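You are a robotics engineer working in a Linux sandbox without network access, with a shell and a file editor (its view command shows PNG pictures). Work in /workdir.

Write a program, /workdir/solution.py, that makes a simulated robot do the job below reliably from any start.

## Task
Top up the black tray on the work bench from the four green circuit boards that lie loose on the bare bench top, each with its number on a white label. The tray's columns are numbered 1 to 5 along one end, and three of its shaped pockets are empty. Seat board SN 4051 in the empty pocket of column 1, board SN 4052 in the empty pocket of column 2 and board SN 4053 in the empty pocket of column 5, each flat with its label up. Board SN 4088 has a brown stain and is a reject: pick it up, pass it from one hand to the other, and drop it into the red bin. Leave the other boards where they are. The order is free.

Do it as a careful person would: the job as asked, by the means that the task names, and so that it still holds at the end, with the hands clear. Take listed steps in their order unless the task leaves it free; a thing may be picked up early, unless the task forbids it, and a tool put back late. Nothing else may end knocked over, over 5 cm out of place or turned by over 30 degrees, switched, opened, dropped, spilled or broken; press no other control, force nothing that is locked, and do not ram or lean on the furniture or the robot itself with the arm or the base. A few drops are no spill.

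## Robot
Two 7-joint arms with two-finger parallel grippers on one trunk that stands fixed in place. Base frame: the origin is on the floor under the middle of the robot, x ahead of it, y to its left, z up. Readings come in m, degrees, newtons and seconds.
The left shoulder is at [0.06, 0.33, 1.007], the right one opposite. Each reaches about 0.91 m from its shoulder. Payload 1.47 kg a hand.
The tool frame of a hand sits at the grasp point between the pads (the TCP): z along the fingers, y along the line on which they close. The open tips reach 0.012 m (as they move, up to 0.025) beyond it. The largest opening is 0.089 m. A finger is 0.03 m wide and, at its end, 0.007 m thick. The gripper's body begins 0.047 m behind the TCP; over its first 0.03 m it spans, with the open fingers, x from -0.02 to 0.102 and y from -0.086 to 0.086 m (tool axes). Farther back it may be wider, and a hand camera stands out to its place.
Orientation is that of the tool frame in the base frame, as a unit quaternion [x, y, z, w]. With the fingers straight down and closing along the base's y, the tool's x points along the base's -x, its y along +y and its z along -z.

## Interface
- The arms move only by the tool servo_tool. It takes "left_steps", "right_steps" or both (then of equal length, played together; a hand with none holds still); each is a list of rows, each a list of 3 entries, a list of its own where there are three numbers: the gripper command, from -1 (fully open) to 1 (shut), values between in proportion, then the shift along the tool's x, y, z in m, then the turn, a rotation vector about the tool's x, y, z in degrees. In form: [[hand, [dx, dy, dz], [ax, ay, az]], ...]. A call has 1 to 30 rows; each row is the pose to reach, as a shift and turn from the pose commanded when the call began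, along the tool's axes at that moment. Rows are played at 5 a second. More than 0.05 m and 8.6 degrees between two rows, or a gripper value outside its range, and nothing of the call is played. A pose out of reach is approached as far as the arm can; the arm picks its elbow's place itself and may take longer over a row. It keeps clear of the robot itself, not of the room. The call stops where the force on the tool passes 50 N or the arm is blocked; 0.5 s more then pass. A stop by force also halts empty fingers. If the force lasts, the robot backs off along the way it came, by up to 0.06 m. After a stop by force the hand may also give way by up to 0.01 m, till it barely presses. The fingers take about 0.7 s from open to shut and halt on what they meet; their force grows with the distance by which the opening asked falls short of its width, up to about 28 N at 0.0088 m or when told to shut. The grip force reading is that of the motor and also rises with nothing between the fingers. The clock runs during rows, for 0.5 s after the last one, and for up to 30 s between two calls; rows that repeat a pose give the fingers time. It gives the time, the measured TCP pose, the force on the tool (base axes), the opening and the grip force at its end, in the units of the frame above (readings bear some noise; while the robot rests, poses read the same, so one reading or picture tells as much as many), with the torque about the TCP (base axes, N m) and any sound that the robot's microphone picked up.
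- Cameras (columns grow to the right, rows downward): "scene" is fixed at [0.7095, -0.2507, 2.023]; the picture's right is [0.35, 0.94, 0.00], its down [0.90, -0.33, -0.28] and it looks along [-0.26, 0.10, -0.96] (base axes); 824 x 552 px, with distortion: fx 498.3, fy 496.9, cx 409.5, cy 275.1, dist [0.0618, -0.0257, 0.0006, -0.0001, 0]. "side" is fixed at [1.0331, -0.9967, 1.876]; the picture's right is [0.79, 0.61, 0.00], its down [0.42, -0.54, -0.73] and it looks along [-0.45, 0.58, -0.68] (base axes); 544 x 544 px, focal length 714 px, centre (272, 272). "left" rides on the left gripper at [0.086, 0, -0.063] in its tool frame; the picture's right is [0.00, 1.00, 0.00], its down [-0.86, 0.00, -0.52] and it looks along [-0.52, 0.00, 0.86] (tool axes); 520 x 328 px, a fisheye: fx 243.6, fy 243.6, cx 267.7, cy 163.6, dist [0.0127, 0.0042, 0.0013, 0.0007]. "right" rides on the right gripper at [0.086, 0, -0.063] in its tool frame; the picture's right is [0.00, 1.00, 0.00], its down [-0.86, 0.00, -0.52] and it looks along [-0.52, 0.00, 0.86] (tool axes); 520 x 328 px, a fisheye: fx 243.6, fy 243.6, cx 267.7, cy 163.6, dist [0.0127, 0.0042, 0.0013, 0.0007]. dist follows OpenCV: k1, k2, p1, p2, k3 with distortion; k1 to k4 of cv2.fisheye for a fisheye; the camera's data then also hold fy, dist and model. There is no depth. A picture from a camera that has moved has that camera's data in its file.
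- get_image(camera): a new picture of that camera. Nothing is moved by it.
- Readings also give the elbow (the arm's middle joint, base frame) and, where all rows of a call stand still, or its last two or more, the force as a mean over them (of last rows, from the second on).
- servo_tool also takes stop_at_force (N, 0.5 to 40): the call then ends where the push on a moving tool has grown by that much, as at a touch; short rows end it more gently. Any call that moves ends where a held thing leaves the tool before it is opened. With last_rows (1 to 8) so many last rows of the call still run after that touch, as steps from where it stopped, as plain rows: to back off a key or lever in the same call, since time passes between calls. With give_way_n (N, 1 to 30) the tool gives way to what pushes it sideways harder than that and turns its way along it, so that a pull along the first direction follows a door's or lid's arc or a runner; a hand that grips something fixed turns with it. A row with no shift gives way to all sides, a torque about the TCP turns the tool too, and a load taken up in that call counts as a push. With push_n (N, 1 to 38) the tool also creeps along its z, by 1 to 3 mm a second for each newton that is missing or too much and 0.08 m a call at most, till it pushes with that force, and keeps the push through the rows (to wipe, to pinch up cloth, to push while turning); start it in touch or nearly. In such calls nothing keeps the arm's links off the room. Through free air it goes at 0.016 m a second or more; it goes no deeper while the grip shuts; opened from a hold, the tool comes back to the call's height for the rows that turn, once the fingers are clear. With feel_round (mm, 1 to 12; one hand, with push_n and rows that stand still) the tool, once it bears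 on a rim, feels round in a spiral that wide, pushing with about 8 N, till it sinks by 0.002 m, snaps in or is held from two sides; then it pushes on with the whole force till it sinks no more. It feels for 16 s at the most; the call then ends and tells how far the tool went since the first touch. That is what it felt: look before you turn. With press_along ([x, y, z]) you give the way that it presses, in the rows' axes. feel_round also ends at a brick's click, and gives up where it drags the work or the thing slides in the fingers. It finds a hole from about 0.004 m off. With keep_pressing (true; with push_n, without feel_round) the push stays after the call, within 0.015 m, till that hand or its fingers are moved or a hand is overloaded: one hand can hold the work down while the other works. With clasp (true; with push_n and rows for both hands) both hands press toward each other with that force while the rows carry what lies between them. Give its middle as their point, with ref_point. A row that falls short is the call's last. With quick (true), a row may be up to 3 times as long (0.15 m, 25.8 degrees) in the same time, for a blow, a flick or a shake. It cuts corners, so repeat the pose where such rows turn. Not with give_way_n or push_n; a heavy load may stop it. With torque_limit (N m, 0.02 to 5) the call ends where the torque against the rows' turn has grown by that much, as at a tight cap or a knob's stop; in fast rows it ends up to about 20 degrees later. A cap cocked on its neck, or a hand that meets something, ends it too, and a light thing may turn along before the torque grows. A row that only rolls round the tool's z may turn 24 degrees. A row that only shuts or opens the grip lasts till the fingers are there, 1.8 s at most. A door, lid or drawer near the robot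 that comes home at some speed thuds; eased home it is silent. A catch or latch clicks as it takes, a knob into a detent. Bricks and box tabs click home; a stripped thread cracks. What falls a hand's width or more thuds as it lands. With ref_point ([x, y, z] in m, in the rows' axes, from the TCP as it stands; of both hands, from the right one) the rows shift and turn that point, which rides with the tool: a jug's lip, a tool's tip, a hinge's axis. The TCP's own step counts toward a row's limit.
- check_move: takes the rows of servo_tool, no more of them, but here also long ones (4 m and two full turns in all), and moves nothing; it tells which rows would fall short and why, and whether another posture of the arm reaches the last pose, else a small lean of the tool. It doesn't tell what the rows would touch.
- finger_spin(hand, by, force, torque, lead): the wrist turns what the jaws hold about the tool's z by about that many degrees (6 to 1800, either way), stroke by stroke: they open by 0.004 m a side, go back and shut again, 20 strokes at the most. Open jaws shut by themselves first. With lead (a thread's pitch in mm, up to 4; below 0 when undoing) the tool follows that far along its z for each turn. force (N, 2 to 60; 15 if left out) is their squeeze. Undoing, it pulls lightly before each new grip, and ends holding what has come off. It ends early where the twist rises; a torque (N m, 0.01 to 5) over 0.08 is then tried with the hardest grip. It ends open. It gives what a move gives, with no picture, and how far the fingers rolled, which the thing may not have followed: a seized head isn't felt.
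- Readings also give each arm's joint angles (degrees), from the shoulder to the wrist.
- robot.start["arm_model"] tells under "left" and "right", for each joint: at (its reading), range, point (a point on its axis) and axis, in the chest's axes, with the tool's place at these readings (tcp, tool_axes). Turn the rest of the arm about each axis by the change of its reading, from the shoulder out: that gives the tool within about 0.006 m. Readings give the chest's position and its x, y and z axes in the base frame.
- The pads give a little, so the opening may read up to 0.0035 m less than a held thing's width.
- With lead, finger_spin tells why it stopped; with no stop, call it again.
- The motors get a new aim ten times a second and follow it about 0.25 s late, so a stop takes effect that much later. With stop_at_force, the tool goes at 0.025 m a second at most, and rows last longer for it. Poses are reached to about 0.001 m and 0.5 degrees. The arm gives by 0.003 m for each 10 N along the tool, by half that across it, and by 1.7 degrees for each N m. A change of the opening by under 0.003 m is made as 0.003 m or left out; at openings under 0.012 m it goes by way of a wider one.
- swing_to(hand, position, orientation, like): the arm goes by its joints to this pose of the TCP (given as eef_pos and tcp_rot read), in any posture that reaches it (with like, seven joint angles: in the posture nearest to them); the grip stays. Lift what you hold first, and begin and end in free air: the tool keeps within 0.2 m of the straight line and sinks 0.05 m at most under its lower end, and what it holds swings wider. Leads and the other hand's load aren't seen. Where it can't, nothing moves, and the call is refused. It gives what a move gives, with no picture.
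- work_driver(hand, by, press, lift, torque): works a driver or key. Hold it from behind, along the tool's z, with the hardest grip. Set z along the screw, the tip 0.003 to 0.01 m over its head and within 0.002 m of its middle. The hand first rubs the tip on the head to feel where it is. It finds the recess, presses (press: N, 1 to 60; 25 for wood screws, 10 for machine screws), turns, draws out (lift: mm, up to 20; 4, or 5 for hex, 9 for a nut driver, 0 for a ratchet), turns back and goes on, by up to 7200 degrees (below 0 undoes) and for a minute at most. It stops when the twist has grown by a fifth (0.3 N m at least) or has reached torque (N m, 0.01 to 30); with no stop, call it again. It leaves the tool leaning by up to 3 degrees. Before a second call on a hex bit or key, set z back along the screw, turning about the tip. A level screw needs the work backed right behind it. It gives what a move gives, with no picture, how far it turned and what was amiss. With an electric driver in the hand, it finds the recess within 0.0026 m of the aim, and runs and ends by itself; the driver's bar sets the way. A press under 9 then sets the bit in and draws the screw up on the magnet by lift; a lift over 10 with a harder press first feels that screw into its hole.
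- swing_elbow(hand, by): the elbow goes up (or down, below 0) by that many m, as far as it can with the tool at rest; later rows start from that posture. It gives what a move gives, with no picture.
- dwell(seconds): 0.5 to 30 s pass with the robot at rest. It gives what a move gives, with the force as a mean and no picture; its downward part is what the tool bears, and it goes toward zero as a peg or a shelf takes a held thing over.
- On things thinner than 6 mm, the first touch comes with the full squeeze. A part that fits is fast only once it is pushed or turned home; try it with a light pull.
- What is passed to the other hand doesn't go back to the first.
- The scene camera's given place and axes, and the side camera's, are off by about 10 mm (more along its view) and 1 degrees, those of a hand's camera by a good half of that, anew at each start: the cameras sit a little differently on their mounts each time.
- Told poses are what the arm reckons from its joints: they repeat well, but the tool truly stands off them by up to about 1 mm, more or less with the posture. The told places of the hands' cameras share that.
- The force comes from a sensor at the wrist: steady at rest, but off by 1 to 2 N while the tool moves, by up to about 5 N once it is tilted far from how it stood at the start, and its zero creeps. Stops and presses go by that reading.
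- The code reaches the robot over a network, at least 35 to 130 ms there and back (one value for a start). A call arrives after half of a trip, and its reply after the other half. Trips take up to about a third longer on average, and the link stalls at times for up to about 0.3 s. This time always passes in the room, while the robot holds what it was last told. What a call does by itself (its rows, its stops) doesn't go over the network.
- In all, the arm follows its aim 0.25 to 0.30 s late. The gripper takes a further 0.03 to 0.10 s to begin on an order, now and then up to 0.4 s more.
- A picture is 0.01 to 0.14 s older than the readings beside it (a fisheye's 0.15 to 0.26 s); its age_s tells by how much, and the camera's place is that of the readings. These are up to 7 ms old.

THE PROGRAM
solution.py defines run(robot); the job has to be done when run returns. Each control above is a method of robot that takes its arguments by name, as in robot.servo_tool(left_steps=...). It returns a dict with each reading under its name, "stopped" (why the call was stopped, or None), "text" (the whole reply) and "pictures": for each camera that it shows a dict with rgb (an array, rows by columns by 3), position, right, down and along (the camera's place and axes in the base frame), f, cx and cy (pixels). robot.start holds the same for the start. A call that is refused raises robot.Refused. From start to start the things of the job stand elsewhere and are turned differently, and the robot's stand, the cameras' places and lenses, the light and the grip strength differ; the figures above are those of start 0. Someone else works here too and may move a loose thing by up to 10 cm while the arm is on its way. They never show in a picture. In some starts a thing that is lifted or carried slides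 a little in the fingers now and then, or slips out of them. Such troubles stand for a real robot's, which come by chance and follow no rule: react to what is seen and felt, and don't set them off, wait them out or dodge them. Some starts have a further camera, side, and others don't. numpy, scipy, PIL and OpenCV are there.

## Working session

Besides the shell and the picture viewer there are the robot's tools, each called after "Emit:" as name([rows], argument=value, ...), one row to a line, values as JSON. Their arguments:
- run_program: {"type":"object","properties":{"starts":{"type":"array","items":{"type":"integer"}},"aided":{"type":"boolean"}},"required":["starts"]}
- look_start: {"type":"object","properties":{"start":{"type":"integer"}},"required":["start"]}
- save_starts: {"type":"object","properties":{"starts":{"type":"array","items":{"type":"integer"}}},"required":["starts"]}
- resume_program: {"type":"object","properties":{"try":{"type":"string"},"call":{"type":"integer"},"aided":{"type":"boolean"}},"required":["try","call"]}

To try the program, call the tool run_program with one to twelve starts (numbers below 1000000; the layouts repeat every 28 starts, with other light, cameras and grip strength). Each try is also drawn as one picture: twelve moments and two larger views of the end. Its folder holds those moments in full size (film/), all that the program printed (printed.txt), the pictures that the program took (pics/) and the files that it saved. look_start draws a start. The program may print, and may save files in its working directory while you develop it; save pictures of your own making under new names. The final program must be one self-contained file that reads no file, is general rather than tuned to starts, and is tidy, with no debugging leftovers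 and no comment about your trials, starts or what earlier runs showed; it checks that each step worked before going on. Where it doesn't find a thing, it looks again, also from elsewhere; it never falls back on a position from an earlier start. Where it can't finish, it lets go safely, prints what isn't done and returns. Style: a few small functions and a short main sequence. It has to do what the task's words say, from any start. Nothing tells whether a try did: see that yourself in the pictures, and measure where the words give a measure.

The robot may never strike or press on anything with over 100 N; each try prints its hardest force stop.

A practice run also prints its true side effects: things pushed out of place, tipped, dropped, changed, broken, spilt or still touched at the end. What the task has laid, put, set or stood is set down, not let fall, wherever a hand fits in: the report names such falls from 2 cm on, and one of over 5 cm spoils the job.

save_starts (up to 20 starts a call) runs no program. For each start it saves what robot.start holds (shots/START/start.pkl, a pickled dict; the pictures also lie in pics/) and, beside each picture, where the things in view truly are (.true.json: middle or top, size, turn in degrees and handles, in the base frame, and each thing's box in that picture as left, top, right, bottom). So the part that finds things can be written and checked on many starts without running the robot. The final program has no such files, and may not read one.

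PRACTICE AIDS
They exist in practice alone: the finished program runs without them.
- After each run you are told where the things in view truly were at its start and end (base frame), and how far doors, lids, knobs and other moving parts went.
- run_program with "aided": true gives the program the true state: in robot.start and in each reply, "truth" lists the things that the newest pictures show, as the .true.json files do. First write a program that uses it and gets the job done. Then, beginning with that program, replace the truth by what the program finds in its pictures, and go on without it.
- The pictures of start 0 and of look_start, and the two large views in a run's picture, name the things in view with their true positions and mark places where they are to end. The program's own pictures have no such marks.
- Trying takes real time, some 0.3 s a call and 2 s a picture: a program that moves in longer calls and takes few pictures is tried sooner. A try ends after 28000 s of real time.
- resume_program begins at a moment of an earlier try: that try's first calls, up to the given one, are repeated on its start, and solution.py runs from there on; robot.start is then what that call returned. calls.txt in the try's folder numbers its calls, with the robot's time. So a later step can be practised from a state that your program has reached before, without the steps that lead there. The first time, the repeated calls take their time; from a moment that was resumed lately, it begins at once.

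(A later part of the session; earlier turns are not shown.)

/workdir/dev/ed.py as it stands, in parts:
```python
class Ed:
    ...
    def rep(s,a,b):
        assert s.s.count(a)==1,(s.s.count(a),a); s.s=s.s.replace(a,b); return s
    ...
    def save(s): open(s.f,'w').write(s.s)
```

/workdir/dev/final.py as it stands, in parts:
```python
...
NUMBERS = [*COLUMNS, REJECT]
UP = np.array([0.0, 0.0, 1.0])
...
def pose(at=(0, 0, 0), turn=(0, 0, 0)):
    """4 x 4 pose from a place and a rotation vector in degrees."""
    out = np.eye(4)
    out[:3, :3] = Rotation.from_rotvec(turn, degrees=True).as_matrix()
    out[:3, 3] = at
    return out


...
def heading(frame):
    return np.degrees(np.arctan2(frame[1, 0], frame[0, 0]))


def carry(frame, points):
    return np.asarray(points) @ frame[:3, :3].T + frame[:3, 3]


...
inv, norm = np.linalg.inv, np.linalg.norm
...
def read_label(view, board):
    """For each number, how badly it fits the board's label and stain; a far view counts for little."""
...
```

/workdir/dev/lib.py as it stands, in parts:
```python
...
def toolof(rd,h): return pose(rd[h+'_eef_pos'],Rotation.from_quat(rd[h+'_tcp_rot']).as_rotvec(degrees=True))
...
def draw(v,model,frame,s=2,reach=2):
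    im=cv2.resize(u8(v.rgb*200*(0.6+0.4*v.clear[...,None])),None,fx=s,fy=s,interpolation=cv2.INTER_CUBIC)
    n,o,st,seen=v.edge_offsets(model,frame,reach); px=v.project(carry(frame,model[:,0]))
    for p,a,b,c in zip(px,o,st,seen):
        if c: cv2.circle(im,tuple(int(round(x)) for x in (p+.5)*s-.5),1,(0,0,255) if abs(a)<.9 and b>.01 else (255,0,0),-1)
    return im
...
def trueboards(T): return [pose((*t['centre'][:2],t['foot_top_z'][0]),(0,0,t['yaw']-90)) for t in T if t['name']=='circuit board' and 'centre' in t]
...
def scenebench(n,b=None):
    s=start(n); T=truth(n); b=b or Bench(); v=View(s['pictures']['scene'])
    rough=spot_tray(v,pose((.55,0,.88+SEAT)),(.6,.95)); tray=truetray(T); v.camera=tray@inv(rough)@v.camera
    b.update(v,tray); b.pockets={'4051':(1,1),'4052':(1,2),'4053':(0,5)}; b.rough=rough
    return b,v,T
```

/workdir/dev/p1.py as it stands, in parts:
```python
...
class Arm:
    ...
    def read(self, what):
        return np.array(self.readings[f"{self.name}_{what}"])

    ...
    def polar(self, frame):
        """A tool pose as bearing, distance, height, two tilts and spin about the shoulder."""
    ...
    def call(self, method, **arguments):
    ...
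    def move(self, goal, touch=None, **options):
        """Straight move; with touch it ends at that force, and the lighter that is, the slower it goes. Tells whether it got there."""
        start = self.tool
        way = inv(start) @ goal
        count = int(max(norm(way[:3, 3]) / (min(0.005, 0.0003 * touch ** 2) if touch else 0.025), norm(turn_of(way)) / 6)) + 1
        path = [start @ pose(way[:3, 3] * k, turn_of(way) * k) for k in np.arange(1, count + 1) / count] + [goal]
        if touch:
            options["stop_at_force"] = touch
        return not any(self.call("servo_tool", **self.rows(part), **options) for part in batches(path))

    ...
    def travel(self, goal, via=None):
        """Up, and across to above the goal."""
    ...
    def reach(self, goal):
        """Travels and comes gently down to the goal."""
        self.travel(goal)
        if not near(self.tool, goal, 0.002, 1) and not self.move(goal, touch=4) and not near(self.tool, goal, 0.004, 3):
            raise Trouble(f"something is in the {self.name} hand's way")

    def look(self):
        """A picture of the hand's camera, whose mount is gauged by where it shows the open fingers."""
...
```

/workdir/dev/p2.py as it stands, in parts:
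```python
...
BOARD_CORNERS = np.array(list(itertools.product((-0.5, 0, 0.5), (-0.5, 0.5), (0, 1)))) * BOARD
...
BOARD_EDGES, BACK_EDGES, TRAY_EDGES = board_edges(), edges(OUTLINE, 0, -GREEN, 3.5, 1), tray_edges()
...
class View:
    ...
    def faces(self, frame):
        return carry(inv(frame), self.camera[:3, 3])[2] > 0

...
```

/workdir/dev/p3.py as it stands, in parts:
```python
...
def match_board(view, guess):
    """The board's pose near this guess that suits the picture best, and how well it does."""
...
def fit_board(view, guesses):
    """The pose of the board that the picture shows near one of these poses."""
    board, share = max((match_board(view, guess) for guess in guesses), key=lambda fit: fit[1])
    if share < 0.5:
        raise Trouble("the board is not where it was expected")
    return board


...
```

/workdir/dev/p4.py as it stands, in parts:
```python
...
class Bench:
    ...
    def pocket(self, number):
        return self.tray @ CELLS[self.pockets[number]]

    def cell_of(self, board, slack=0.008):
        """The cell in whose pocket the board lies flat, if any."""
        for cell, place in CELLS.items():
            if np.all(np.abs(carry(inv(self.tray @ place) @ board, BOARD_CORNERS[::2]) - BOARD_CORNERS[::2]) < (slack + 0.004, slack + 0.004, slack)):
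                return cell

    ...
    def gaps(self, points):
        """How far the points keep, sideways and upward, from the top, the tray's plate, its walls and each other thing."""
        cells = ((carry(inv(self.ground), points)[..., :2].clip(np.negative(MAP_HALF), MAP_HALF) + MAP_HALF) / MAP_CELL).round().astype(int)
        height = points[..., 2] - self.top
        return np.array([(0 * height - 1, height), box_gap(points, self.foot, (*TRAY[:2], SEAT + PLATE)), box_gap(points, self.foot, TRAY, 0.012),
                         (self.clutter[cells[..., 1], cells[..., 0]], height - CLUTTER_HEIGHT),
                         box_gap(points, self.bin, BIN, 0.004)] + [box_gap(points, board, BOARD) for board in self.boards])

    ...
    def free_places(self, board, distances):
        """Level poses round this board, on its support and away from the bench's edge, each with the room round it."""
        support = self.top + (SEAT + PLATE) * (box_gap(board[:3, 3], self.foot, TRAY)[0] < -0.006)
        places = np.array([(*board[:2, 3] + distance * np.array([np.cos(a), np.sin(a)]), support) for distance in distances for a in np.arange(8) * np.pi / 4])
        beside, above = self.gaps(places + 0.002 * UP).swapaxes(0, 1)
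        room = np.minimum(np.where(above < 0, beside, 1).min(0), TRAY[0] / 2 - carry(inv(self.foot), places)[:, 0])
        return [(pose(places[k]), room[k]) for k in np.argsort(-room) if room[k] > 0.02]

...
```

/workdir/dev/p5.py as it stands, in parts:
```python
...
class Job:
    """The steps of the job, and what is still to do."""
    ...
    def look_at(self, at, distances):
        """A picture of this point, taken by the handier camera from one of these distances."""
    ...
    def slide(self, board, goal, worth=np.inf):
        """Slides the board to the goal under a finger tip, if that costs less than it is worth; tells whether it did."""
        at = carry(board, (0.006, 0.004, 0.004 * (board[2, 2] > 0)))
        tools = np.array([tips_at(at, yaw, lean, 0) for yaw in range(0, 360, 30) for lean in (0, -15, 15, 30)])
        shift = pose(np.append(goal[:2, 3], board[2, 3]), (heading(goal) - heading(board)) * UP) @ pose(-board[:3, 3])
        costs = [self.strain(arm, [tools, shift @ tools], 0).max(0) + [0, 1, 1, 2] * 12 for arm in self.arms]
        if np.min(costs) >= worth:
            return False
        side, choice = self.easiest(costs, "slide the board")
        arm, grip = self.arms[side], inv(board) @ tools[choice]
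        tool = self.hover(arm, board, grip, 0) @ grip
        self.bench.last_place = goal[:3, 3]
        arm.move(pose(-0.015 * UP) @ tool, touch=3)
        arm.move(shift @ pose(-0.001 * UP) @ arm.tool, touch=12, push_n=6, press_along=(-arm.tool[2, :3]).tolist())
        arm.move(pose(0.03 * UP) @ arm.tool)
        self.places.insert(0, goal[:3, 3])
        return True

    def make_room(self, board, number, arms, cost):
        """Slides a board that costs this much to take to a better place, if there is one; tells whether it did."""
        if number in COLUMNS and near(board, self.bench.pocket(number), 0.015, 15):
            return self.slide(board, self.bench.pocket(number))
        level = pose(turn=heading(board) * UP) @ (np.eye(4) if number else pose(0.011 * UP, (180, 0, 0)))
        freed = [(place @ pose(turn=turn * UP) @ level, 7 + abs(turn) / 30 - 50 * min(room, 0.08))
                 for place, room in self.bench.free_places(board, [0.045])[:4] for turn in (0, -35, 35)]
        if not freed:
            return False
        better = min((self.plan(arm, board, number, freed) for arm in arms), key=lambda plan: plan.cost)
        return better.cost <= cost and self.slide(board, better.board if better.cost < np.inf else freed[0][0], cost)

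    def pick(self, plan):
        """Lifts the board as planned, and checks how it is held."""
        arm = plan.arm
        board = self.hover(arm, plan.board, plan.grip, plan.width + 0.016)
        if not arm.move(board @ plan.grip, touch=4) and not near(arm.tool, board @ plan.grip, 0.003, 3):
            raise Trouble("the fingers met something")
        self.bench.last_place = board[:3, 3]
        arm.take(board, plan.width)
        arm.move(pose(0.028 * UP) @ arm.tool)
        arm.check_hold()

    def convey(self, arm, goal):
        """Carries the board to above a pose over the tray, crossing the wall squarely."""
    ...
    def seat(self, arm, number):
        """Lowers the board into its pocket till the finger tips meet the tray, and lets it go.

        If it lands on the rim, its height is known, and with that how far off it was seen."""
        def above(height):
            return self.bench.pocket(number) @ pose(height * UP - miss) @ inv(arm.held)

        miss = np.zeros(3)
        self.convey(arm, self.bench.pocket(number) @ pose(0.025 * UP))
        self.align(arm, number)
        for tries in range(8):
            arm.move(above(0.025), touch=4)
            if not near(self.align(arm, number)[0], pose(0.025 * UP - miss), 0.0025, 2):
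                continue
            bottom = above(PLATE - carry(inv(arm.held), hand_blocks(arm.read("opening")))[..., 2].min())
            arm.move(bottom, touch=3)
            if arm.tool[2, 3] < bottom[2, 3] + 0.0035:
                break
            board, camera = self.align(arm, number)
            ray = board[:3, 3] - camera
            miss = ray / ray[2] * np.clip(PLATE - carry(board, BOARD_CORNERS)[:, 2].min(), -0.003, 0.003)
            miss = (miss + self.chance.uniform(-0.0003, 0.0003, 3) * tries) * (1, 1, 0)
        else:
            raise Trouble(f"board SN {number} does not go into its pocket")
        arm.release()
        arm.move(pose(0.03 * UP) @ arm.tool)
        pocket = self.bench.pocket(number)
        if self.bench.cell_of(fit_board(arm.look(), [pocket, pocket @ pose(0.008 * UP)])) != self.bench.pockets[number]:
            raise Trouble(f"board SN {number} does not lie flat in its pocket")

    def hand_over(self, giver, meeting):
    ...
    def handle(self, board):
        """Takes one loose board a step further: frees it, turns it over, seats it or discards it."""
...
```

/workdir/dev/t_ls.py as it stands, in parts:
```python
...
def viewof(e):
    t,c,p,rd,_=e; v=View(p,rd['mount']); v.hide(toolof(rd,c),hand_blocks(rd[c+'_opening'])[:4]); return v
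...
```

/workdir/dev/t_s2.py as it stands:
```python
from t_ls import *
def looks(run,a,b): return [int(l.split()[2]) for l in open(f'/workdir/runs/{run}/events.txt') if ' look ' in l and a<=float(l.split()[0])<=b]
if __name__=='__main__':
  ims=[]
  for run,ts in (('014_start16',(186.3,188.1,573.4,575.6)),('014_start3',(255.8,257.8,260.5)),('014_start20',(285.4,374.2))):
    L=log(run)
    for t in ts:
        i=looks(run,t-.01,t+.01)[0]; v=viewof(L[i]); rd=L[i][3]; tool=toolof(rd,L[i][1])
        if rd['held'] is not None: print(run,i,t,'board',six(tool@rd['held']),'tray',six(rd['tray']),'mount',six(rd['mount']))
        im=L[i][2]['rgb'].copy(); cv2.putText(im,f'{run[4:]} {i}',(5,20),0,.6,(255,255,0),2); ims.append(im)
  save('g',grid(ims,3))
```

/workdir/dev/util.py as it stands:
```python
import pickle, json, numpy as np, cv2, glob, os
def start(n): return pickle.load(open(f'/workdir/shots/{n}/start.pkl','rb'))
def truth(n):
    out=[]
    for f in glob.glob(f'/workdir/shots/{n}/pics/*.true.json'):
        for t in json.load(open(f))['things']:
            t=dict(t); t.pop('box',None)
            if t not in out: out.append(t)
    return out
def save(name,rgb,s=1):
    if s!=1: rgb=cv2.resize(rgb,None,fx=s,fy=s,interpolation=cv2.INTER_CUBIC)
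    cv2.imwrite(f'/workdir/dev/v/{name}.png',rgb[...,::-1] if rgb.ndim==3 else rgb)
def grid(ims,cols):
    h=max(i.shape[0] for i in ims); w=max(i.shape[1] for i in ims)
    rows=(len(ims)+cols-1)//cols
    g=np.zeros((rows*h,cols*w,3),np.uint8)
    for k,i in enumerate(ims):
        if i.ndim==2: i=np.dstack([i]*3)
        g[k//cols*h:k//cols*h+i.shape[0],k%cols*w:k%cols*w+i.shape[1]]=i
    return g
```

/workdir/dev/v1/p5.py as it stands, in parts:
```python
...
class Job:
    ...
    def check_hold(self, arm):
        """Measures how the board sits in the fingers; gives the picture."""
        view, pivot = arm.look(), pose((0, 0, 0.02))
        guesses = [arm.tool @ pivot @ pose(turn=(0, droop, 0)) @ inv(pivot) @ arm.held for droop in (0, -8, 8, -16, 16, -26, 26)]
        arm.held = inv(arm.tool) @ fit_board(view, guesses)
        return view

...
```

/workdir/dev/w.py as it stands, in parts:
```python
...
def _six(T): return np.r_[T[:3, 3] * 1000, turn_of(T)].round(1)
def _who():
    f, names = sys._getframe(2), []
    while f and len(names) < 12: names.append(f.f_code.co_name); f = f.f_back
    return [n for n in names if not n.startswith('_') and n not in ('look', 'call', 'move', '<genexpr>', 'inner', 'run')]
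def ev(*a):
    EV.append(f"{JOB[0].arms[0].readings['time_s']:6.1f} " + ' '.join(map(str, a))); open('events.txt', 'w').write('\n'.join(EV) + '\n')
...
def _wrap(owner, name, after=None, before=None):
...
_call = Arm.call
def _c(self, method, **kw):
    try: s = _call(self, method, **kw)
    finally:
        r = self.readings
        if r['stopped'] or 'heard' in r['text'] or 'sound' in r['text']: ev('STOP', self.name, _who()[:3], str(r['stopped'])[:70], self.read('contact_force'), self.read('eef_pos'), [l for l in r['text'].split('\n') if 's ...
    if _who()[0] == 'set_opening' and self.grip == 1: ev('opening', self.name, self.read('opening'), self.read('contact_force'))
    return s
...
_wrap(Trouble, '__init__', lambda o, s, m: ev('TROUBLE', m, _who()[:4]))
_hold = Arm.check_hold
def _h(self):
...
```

```bash
cd /workdir/dev && cat > t_mv.py <<'E'
from lib import *
import sys,time
class R: pass
class Stop(Exception): pass
def one(n):
    r=R(); r.start=start(n); job=Job(r); b,v,T=scenebench(n,job.bench)
    boards=sorted([x for x in trueboards(T) if x[2,3]<.89],key=lambda x:carry(inv(b.tray),x[:3,3])[1]); out=[]; t0=time.time()
    def pick(p): raise Stop(f"{p.arm.name[0]}{round(heading(p.grip))}/{round(np.degrees(np.arcsin(p.grip[2,0])))}:{p.cost:.0f}")
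    def hover(arm,board,grip,opening): raise Stop(f"SL{arm.name[0]}{round(np.degrees(np.arccos(-(board@grip)[2,2])))}")
    job.pick=pick; job.hover=hover; b.boards=[]
    B0=boards[3]; arm=min(job.arms,key=lambda a:a.polar(B0)[1]); be=arm.polar(B0)[0]; rng=np.random.default_rng(n)
    for a in (-60,-30,0,30,60):
        B=pose(B0[:3,3]+.1*np.array([np.cos(np.radians(be+a)),np.sin(np.radians(be+a)),0]),(0,0,heading(B0)+rng.uniform(-20,20)))
        if b.gaps(carry(B,BOARD_CORNERS)).max(1)[2:].min()<.005: out.append('-'.ljust(18)); continue
        job.identify=lambda x:(x,'4053')
        try: job.handle(B)
        except Stop as e: out.append(f'{arm.polar(B)[1]:.2f} {e}'.ljust(18))
        except Trouble as e: out.append(f'{arm.polar(B)[1]:.2f} NONE'.ljust(18))
    return f'{n:2d} '+' | '.join(out)+f' {time.time()-t0:.0f}s'
from multiprocessing import Pool
for line in Pool(2).map(one,list(map(int,sys.argv[1:])) or range(28)): print(line)
E
export OMP_NUM_THREADS=1 OPENBLAS_NUM_THREADS=1; time python t_mv.py
```

```text
 0 0.76 r-90/40:5     | 0.79 r-90/40:5     | 0.80 r-90/40:4     | 0.79 r-90/40:4     | -                  2s
 1 0.75 r0/-30:4      | 0.78 r180/40:5     | 0.79 r180/40:5     | 0.78 r180/40:5     | 0.75 r180/30:4     3s
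 2 0.80 r-90/40:4     | 0.84 r-90/40:5     | 0.85 NONE          | 0.84 NONE          | 0.80 r-90/30:4     12s
 3 0.67 r90/10:1      | 0.71 r90/10:1      | 0.72 r90/10:1      | 0.71 r90/10:1      | 0.67 r0/-20:2      3s
 4 0.70 r90/0:3       | 0.74 r90/20:2      | 0.75 r90/20:2      | -                  | 0.70 NONE          5s
 5 0.72 r90/10:2      | 0.75 r180/-20:3    | 0.76 r90/20:3      | 0.75 r-90/-30:8    | -                  2s
 6 0.73 SLr15         | 0.76 r-90/30:3     | 0.77 r-90/30:3     | 0.76 r-90/30:3     | 0.73 r-90/20:2     8s
 7 0.76 r-90/40:4     | 0.79 SLr30         | 0.80 SLr30         | 0.79 r-90/30:4     | -                  13s
 8 0.80 r180/40:6     | 0.83 NONE          | 0.84 NONE          | -                  | -                  14s
 9 0.83 r-90/40:4     | 0.86 NONE          | 0.87 NONE          | 0.86 NONE          | -                  20s
10 0.81 r-90/30:4     | 0.84 NONE          | 0.85 NONE          | -                  | -                  14s
11 0.79 r0/20:4       | 0.82 r0/30:5       | 0.84 r0/30:10      | -                  | -                  7s
12 0.73 r-90/20:2     | 0.77 r-90/30:3     | 0.78 r180/-30:4    | 0.77 r180/-20:3    | -                  3s
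13 0.78 r-90/40:5     | 0.81 r0/30:3       | 0.82 r0/30:3       | 0.81 r0/30:2       | 0.78 r0/20:1       4s
14 0.77 r0/20:2       | 0.80 r0/30:3       | 0.81 r0/30:3       | 0.80 r0/30:3       | 0.77 r0/20:2       3s
15 0.72 r180/20:3     | 0.75 r180/30:4     | 0.77 r180/40:5     | 0.75 r-90/40:5     | 0.72 r180/30:4     4s
16 -                  | -                  | 0.79 SLr30         | 0.78 r90/40:4      | 0.74 r90/30:3      8s
17 0.67 r180/10:2     | 0.70 r0/-20:2      | 0.71 r180/20:4     | -                  | -                  2s
18 0.75 r90/20:2      | 0.78 r90/30:3      | 0.80 r90/30:3      | 0.78 SLr30         | -                  7s
19 0.82 r0/30:5       | 0.85 NONE          | 0.86 r0/40:6       | 0.85 r0/40:6       | 0.82 r0/30:4       12s
20 0.89 NONE          | 0.93 NONE          | 0.94 NONE          | 0.93 NONE          | 0.89 NONE          42s
21 0.77 r-90/30:3     | 0.80 r-90/40:5     | 0.81 r-90/40:5     | -                  | -                  2s
22 0.81 r90/40:4      | 0.85 NONE          | 0.86 NONE          | 0.85 NONE          | 0.81 r90/40:5      29s
23 0.79 r90/30:4      | 0.83 r90/40:5      | 0.84 r90/40:4      | 0.83 NONE          | -                  8s
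24 0.74 r0/20:2       | 0.77 r0/30:3       | 0.79 r0/30:3       | 0.77 r0/20:3       | 0.74 r0/20:2       5s
25 0.70 r180/20:3     | 0.73 r180/20:4     | 0.74 r180/30:4     | 0.73 r0/-30:3      | 0.70 r180/20:3     6s
26 0.78 r0/30:4       | 0.82 r0/30:3       | 0.83 r0/30:4       | 0.82 r0/30:4       | 0.78 r0/30:4       5s
27 0.84 NONE          | 0.88 NONE          | 0.89 NONE          | 0.88 NONE          | 0.84 NONE          41s
real	3m48.841s
user	5m34.300s
sys	0m37.664s
```

```bash
cd /workdir/dev && cat > t_fl.py <<'E'
from t_s2 import *
ims=[]
for run,t in (('015_start103',239.8),('015_start104',89.9)):
    L=log(run)
    for i in looks(run,t-8,t+.01)[-2:]:
        v=viewof(L[i]); rd=L[i][3]
        if rd['held'] is None: ims.append(cv2.resize(L[i][2]['rgb'],None,fx=1.5,fy=1.5)); continue
        tool=toolof(rd,L[i][1]); pivot=pose((0,0,.02)); fits=[]
        for d in (0,-10,10,-22,22):
            b,s=match_board(v,tool@pivot@pose(turn=(0,d,0))@inv(pivot)@rd['held']); print(run,i,d,six(inv(tool@rd['held'])@b),round(s,2),rd[L[i][1]+'_opening']); fits.append((s,b))
        b=max(fits,key=lambda f:f[0])[1]
        ims.append(draw(v,BOARD_EDGES if v.faces(b) else BACK_EDGES,b,1.5))
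save('g',grid(ims,2))
E
python t_fl.py
```

```text
015_start103 20 0 [-0.5 -0.9 -0.3  0.1 -0.  -0.6] 0.46 0.0581
015_start103 20 -10 [-0.2 -0.2  3.  -0.  10.  -0.5] 0.3 0.0581
015_start103 20 10 [  0.6  -1.1  -2.6  -0.  -10.   -0.4] 0.36 0.0581
015_start103 20 -22 [ 1.9  0.5  6.1 -0.1 22.  -0.6] 0.23 0.0581
015_start103 20 22 [  3.9  -1.7  -4.8  -0.  -22.   -0.5] 0.27 0.0581
015_start104 9 0 [-2.  -9.2 -4.3  5.  -4.6 -2.1] 0.13 0.0309
015_start104 9 -10 [ 2.9 -9.5  2.2  4.2 -5.  -0.8] 0.09 0.0309
015_start104 9 10 [-4.8 -2.1 -7.6  3.1 21.8 -1.6] 0.44 0.0309
015_start104 9 -22 [ -2.4   1.7  10.1   3.8 -32.6  -3.2] 0.07 0.0309
015_start104 9 22 [-5.4 -2.3 -7.2  3.5 21.9 -1.1] 0.44 0.0309
```

View /workdir/dev/v/g.png

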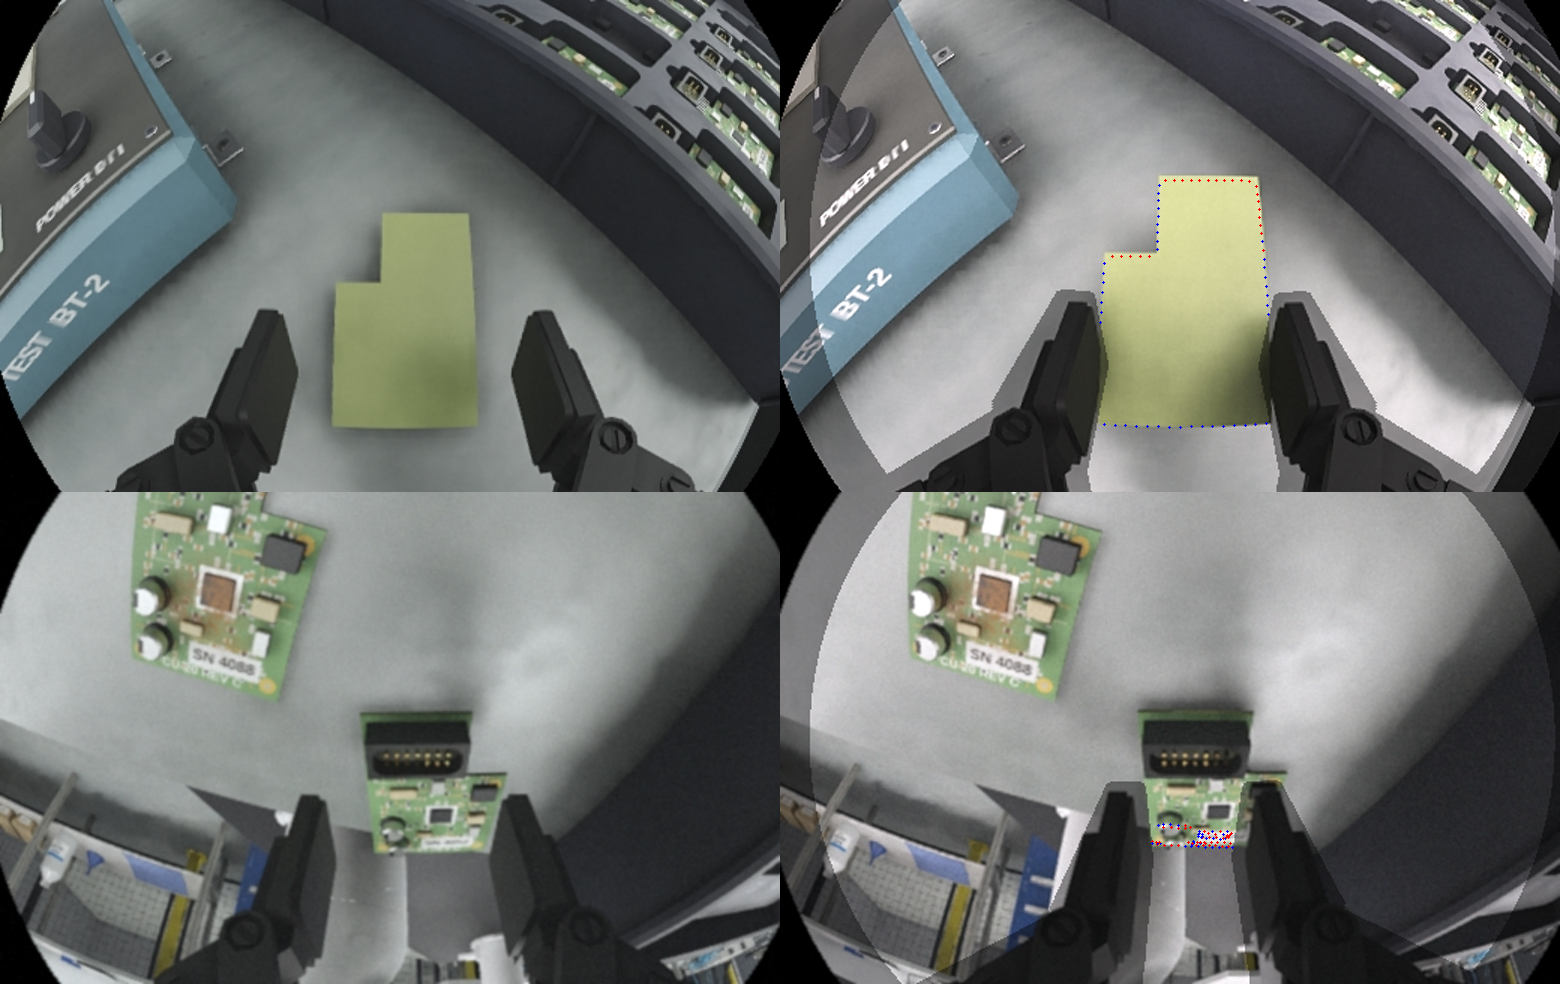

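```bash
cd /workdir/dev && cat ed.py
cat > e1.py <<'E'
from ed import Ed
e=Ed('p5.py')
e.rep('''        pocket = self.bench.pocket(number)
        if self.bench.cell_of(fit_board(arm.look(), [pocket, pocket @ pose(0.008 * UP)])) != self.bench.pockets[number]:
''','''        pocket = self.bench.pocket(number)
        board = fit_board(self.look_at(pocket[:3, 3], (0.135, 0.15, 0.18)), [pocket, pocket @ pose(0.008 * UP)])
        if self.bench.cell_of(board, 0.005) != self.bench.pockets[number]:
''')
e.rep('''        arm.move(pose(0.028 * UP) @ arm.tool)
        arm.check_hold()
''','''        arm.move(pose(0.028 * UP) @ arm.tool)
        if board[2, 2] > 0:
            arm.check_hold()
''')
e.rep('''for lean in (0, -15, 15, 30)])''','''for lean in (0, -15, 15, 30, 48)])''')
e.rep('''[0, 1, 1, 2] * 12''','''[0, 1, 1, 2, 4] * 12''')
e.rep('''        freed = [(place @ pose(turn=turn * UP) @ level, 7 + abs(turn) / 30 - 50 * min(room, 0.08))
                 for place, room in self.bench.free_places(board, [0.045])[:4] for turn in (0, -35, 35)]
''','''        places = [(place, 7 - 50 * min(room, 0.08) + 100 * max(0, min(arm.polar(place)[1] for arm in arms) - 0.8))
                  for place, room in self.bench.free_places(board, [0.045])]
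        freed = [(place @ pose(turn=turn * UP) @ level, extra + abs(turn) / 30)
                 for place, extra in sorted(places, key=lambda pair: pair[1])[:4] for turn in (0, -35, 35)]
''')
e.save()
E
python e1.py; export OMP_NUM_THREADS=1 OPENBLAS_NUM_THREADS=1; time python t_mv.py 2 4 8 9 10 19 20 22 23 27
```

```text
class Ed:
    def __init__(s,f): s.f=f; s.s=open(f).read()
    def rep(s,a,b):
        assert s.s.count(a)==1,(s.s.count(a),a); s.s=s.s.replace(a,b); return s
    def span(s,a,b,new):
        i=s.s.index(a); j=s.s.index(b,i) if b else len(s.s); s.s=s.s[:i]+new+s.s[j:]; return s
    def save(s): open(s.f,'w').write(s.s)
 2 0.80 r-90/40:4     | 0.84 r-90/40:5     | 0.85 SLr48         | 0.84 SLr48         | 0.80 r-90/30:4     16s
 4 0.70 r90/0:3       | 0.74 r90/20:2      | 0.75 r90/20:2      | -                  | 0.70 NONE          5s
 8 0.80 r180/40:6     | 0.83 SLr48         | 0.84 SLr48         | -                  | -                  13s
 9 0.83 r-90/40:4     | 0.86 SLr48         | 0.87 NONE          | 0.86 SLr48         | -                  31s
10 0.81 r-90/30:4     | 0.84 SLr48         | 0.85 SLr48         | -                  | -                  15s
19 0.82 r0/30:5       | 0.85 SLr48         | 0.86 r0/40:6       | 0.85 r0/40:6       | 0.82 r0/30:4       11s
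20 0.89 NONE          | 0.93 NONE          | 0.94 NONE          | 0.93 NONE          | 0.89 NONE          30s
22 0.81 r90/40:4      | 0.85 SLr48         | 0.86 SLr48         | 0.85 SLr48         | 0.81 r90/40:5      30s
23 0.79 r90/30:4      | 0.83 r90/40:5      | 0.84 r90/40:4      | 0.83 SLr48         | -                  9s
27 0.84 SLr48         | 0.88 NONE          | 0.89 NONE          | 0.88 SLr48         | 0.84 SLr48         35s
real	2m19.380s
user	2m58.599s
sys	0m17.301s
```

```bash
cd /workdir/dev && cat > e1.py <<'E'
from ed import Ed
e=Ed('p1.py')
e.rep('''(min(0.005, 0.0003 * touch ** 2) if touch else 0.025)''','''(touch / 1000 if touch else 0.025)''')
e.rep('''        """Travels and comes gently down to the goal."""
        self.travel(goal)
''','''        """Travels, raises the elbow if it hangs low, and comes gently down to the goal."""
        self.travel(goal)
        if self.held is None and self.read("elbow")[2] < self.shoulder[2] + 0.11:
            self.call("swing_elbow", hand=self.name, by=0.1)
''')
e.save()
e=Ed('w.py')
e.rep('''_hold = Arm''','''LAST = []
_wrap(None, 'fit_board', lambda o, v, g: LAST.append((v, o)))
def _v(o, s, a, n):
    m = read_label(*LAST[-1]); ev('SEATED', n, _six(inv(s.bench.pocket(n)) @ LAST[-1][1]))
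    if NUMBERS[m.argmin()] != n: print('WRONG NUMBER?', n, m)
_wrap(Job, 'seat', _v)
_hold = Arm''')
e.rep('''    try: s = _call(self, method, **kw)
''','''    z = self.read('elbow')[2]
    try: s = _call(self, method, **kw)
''')
e.rep('''    if _who()[0] == 'set_opening' ''','''    if method == 'swing_elbow': ev('ELBOW', self.name, z, self.read('elbow')[2], self.read('joint angles'), r['text'][:80].replace('\\n', ' '))
    if _who()[0] == 'set_opening' ''')
e.save()
E
python e1.py; sh mk.sh; python -m pyflakes final.py; cat mk.sh
```

```text
1136 final.py
cd /workdir/dev; cat p0.py p1.py p2.py p3.py p4.py p5.py > final.py; cat final.py w.py > ../solution.py; python -m pyflakes final.py 2>/dev/null; wc -l final.py
python3.13: No module named pyflakes
```

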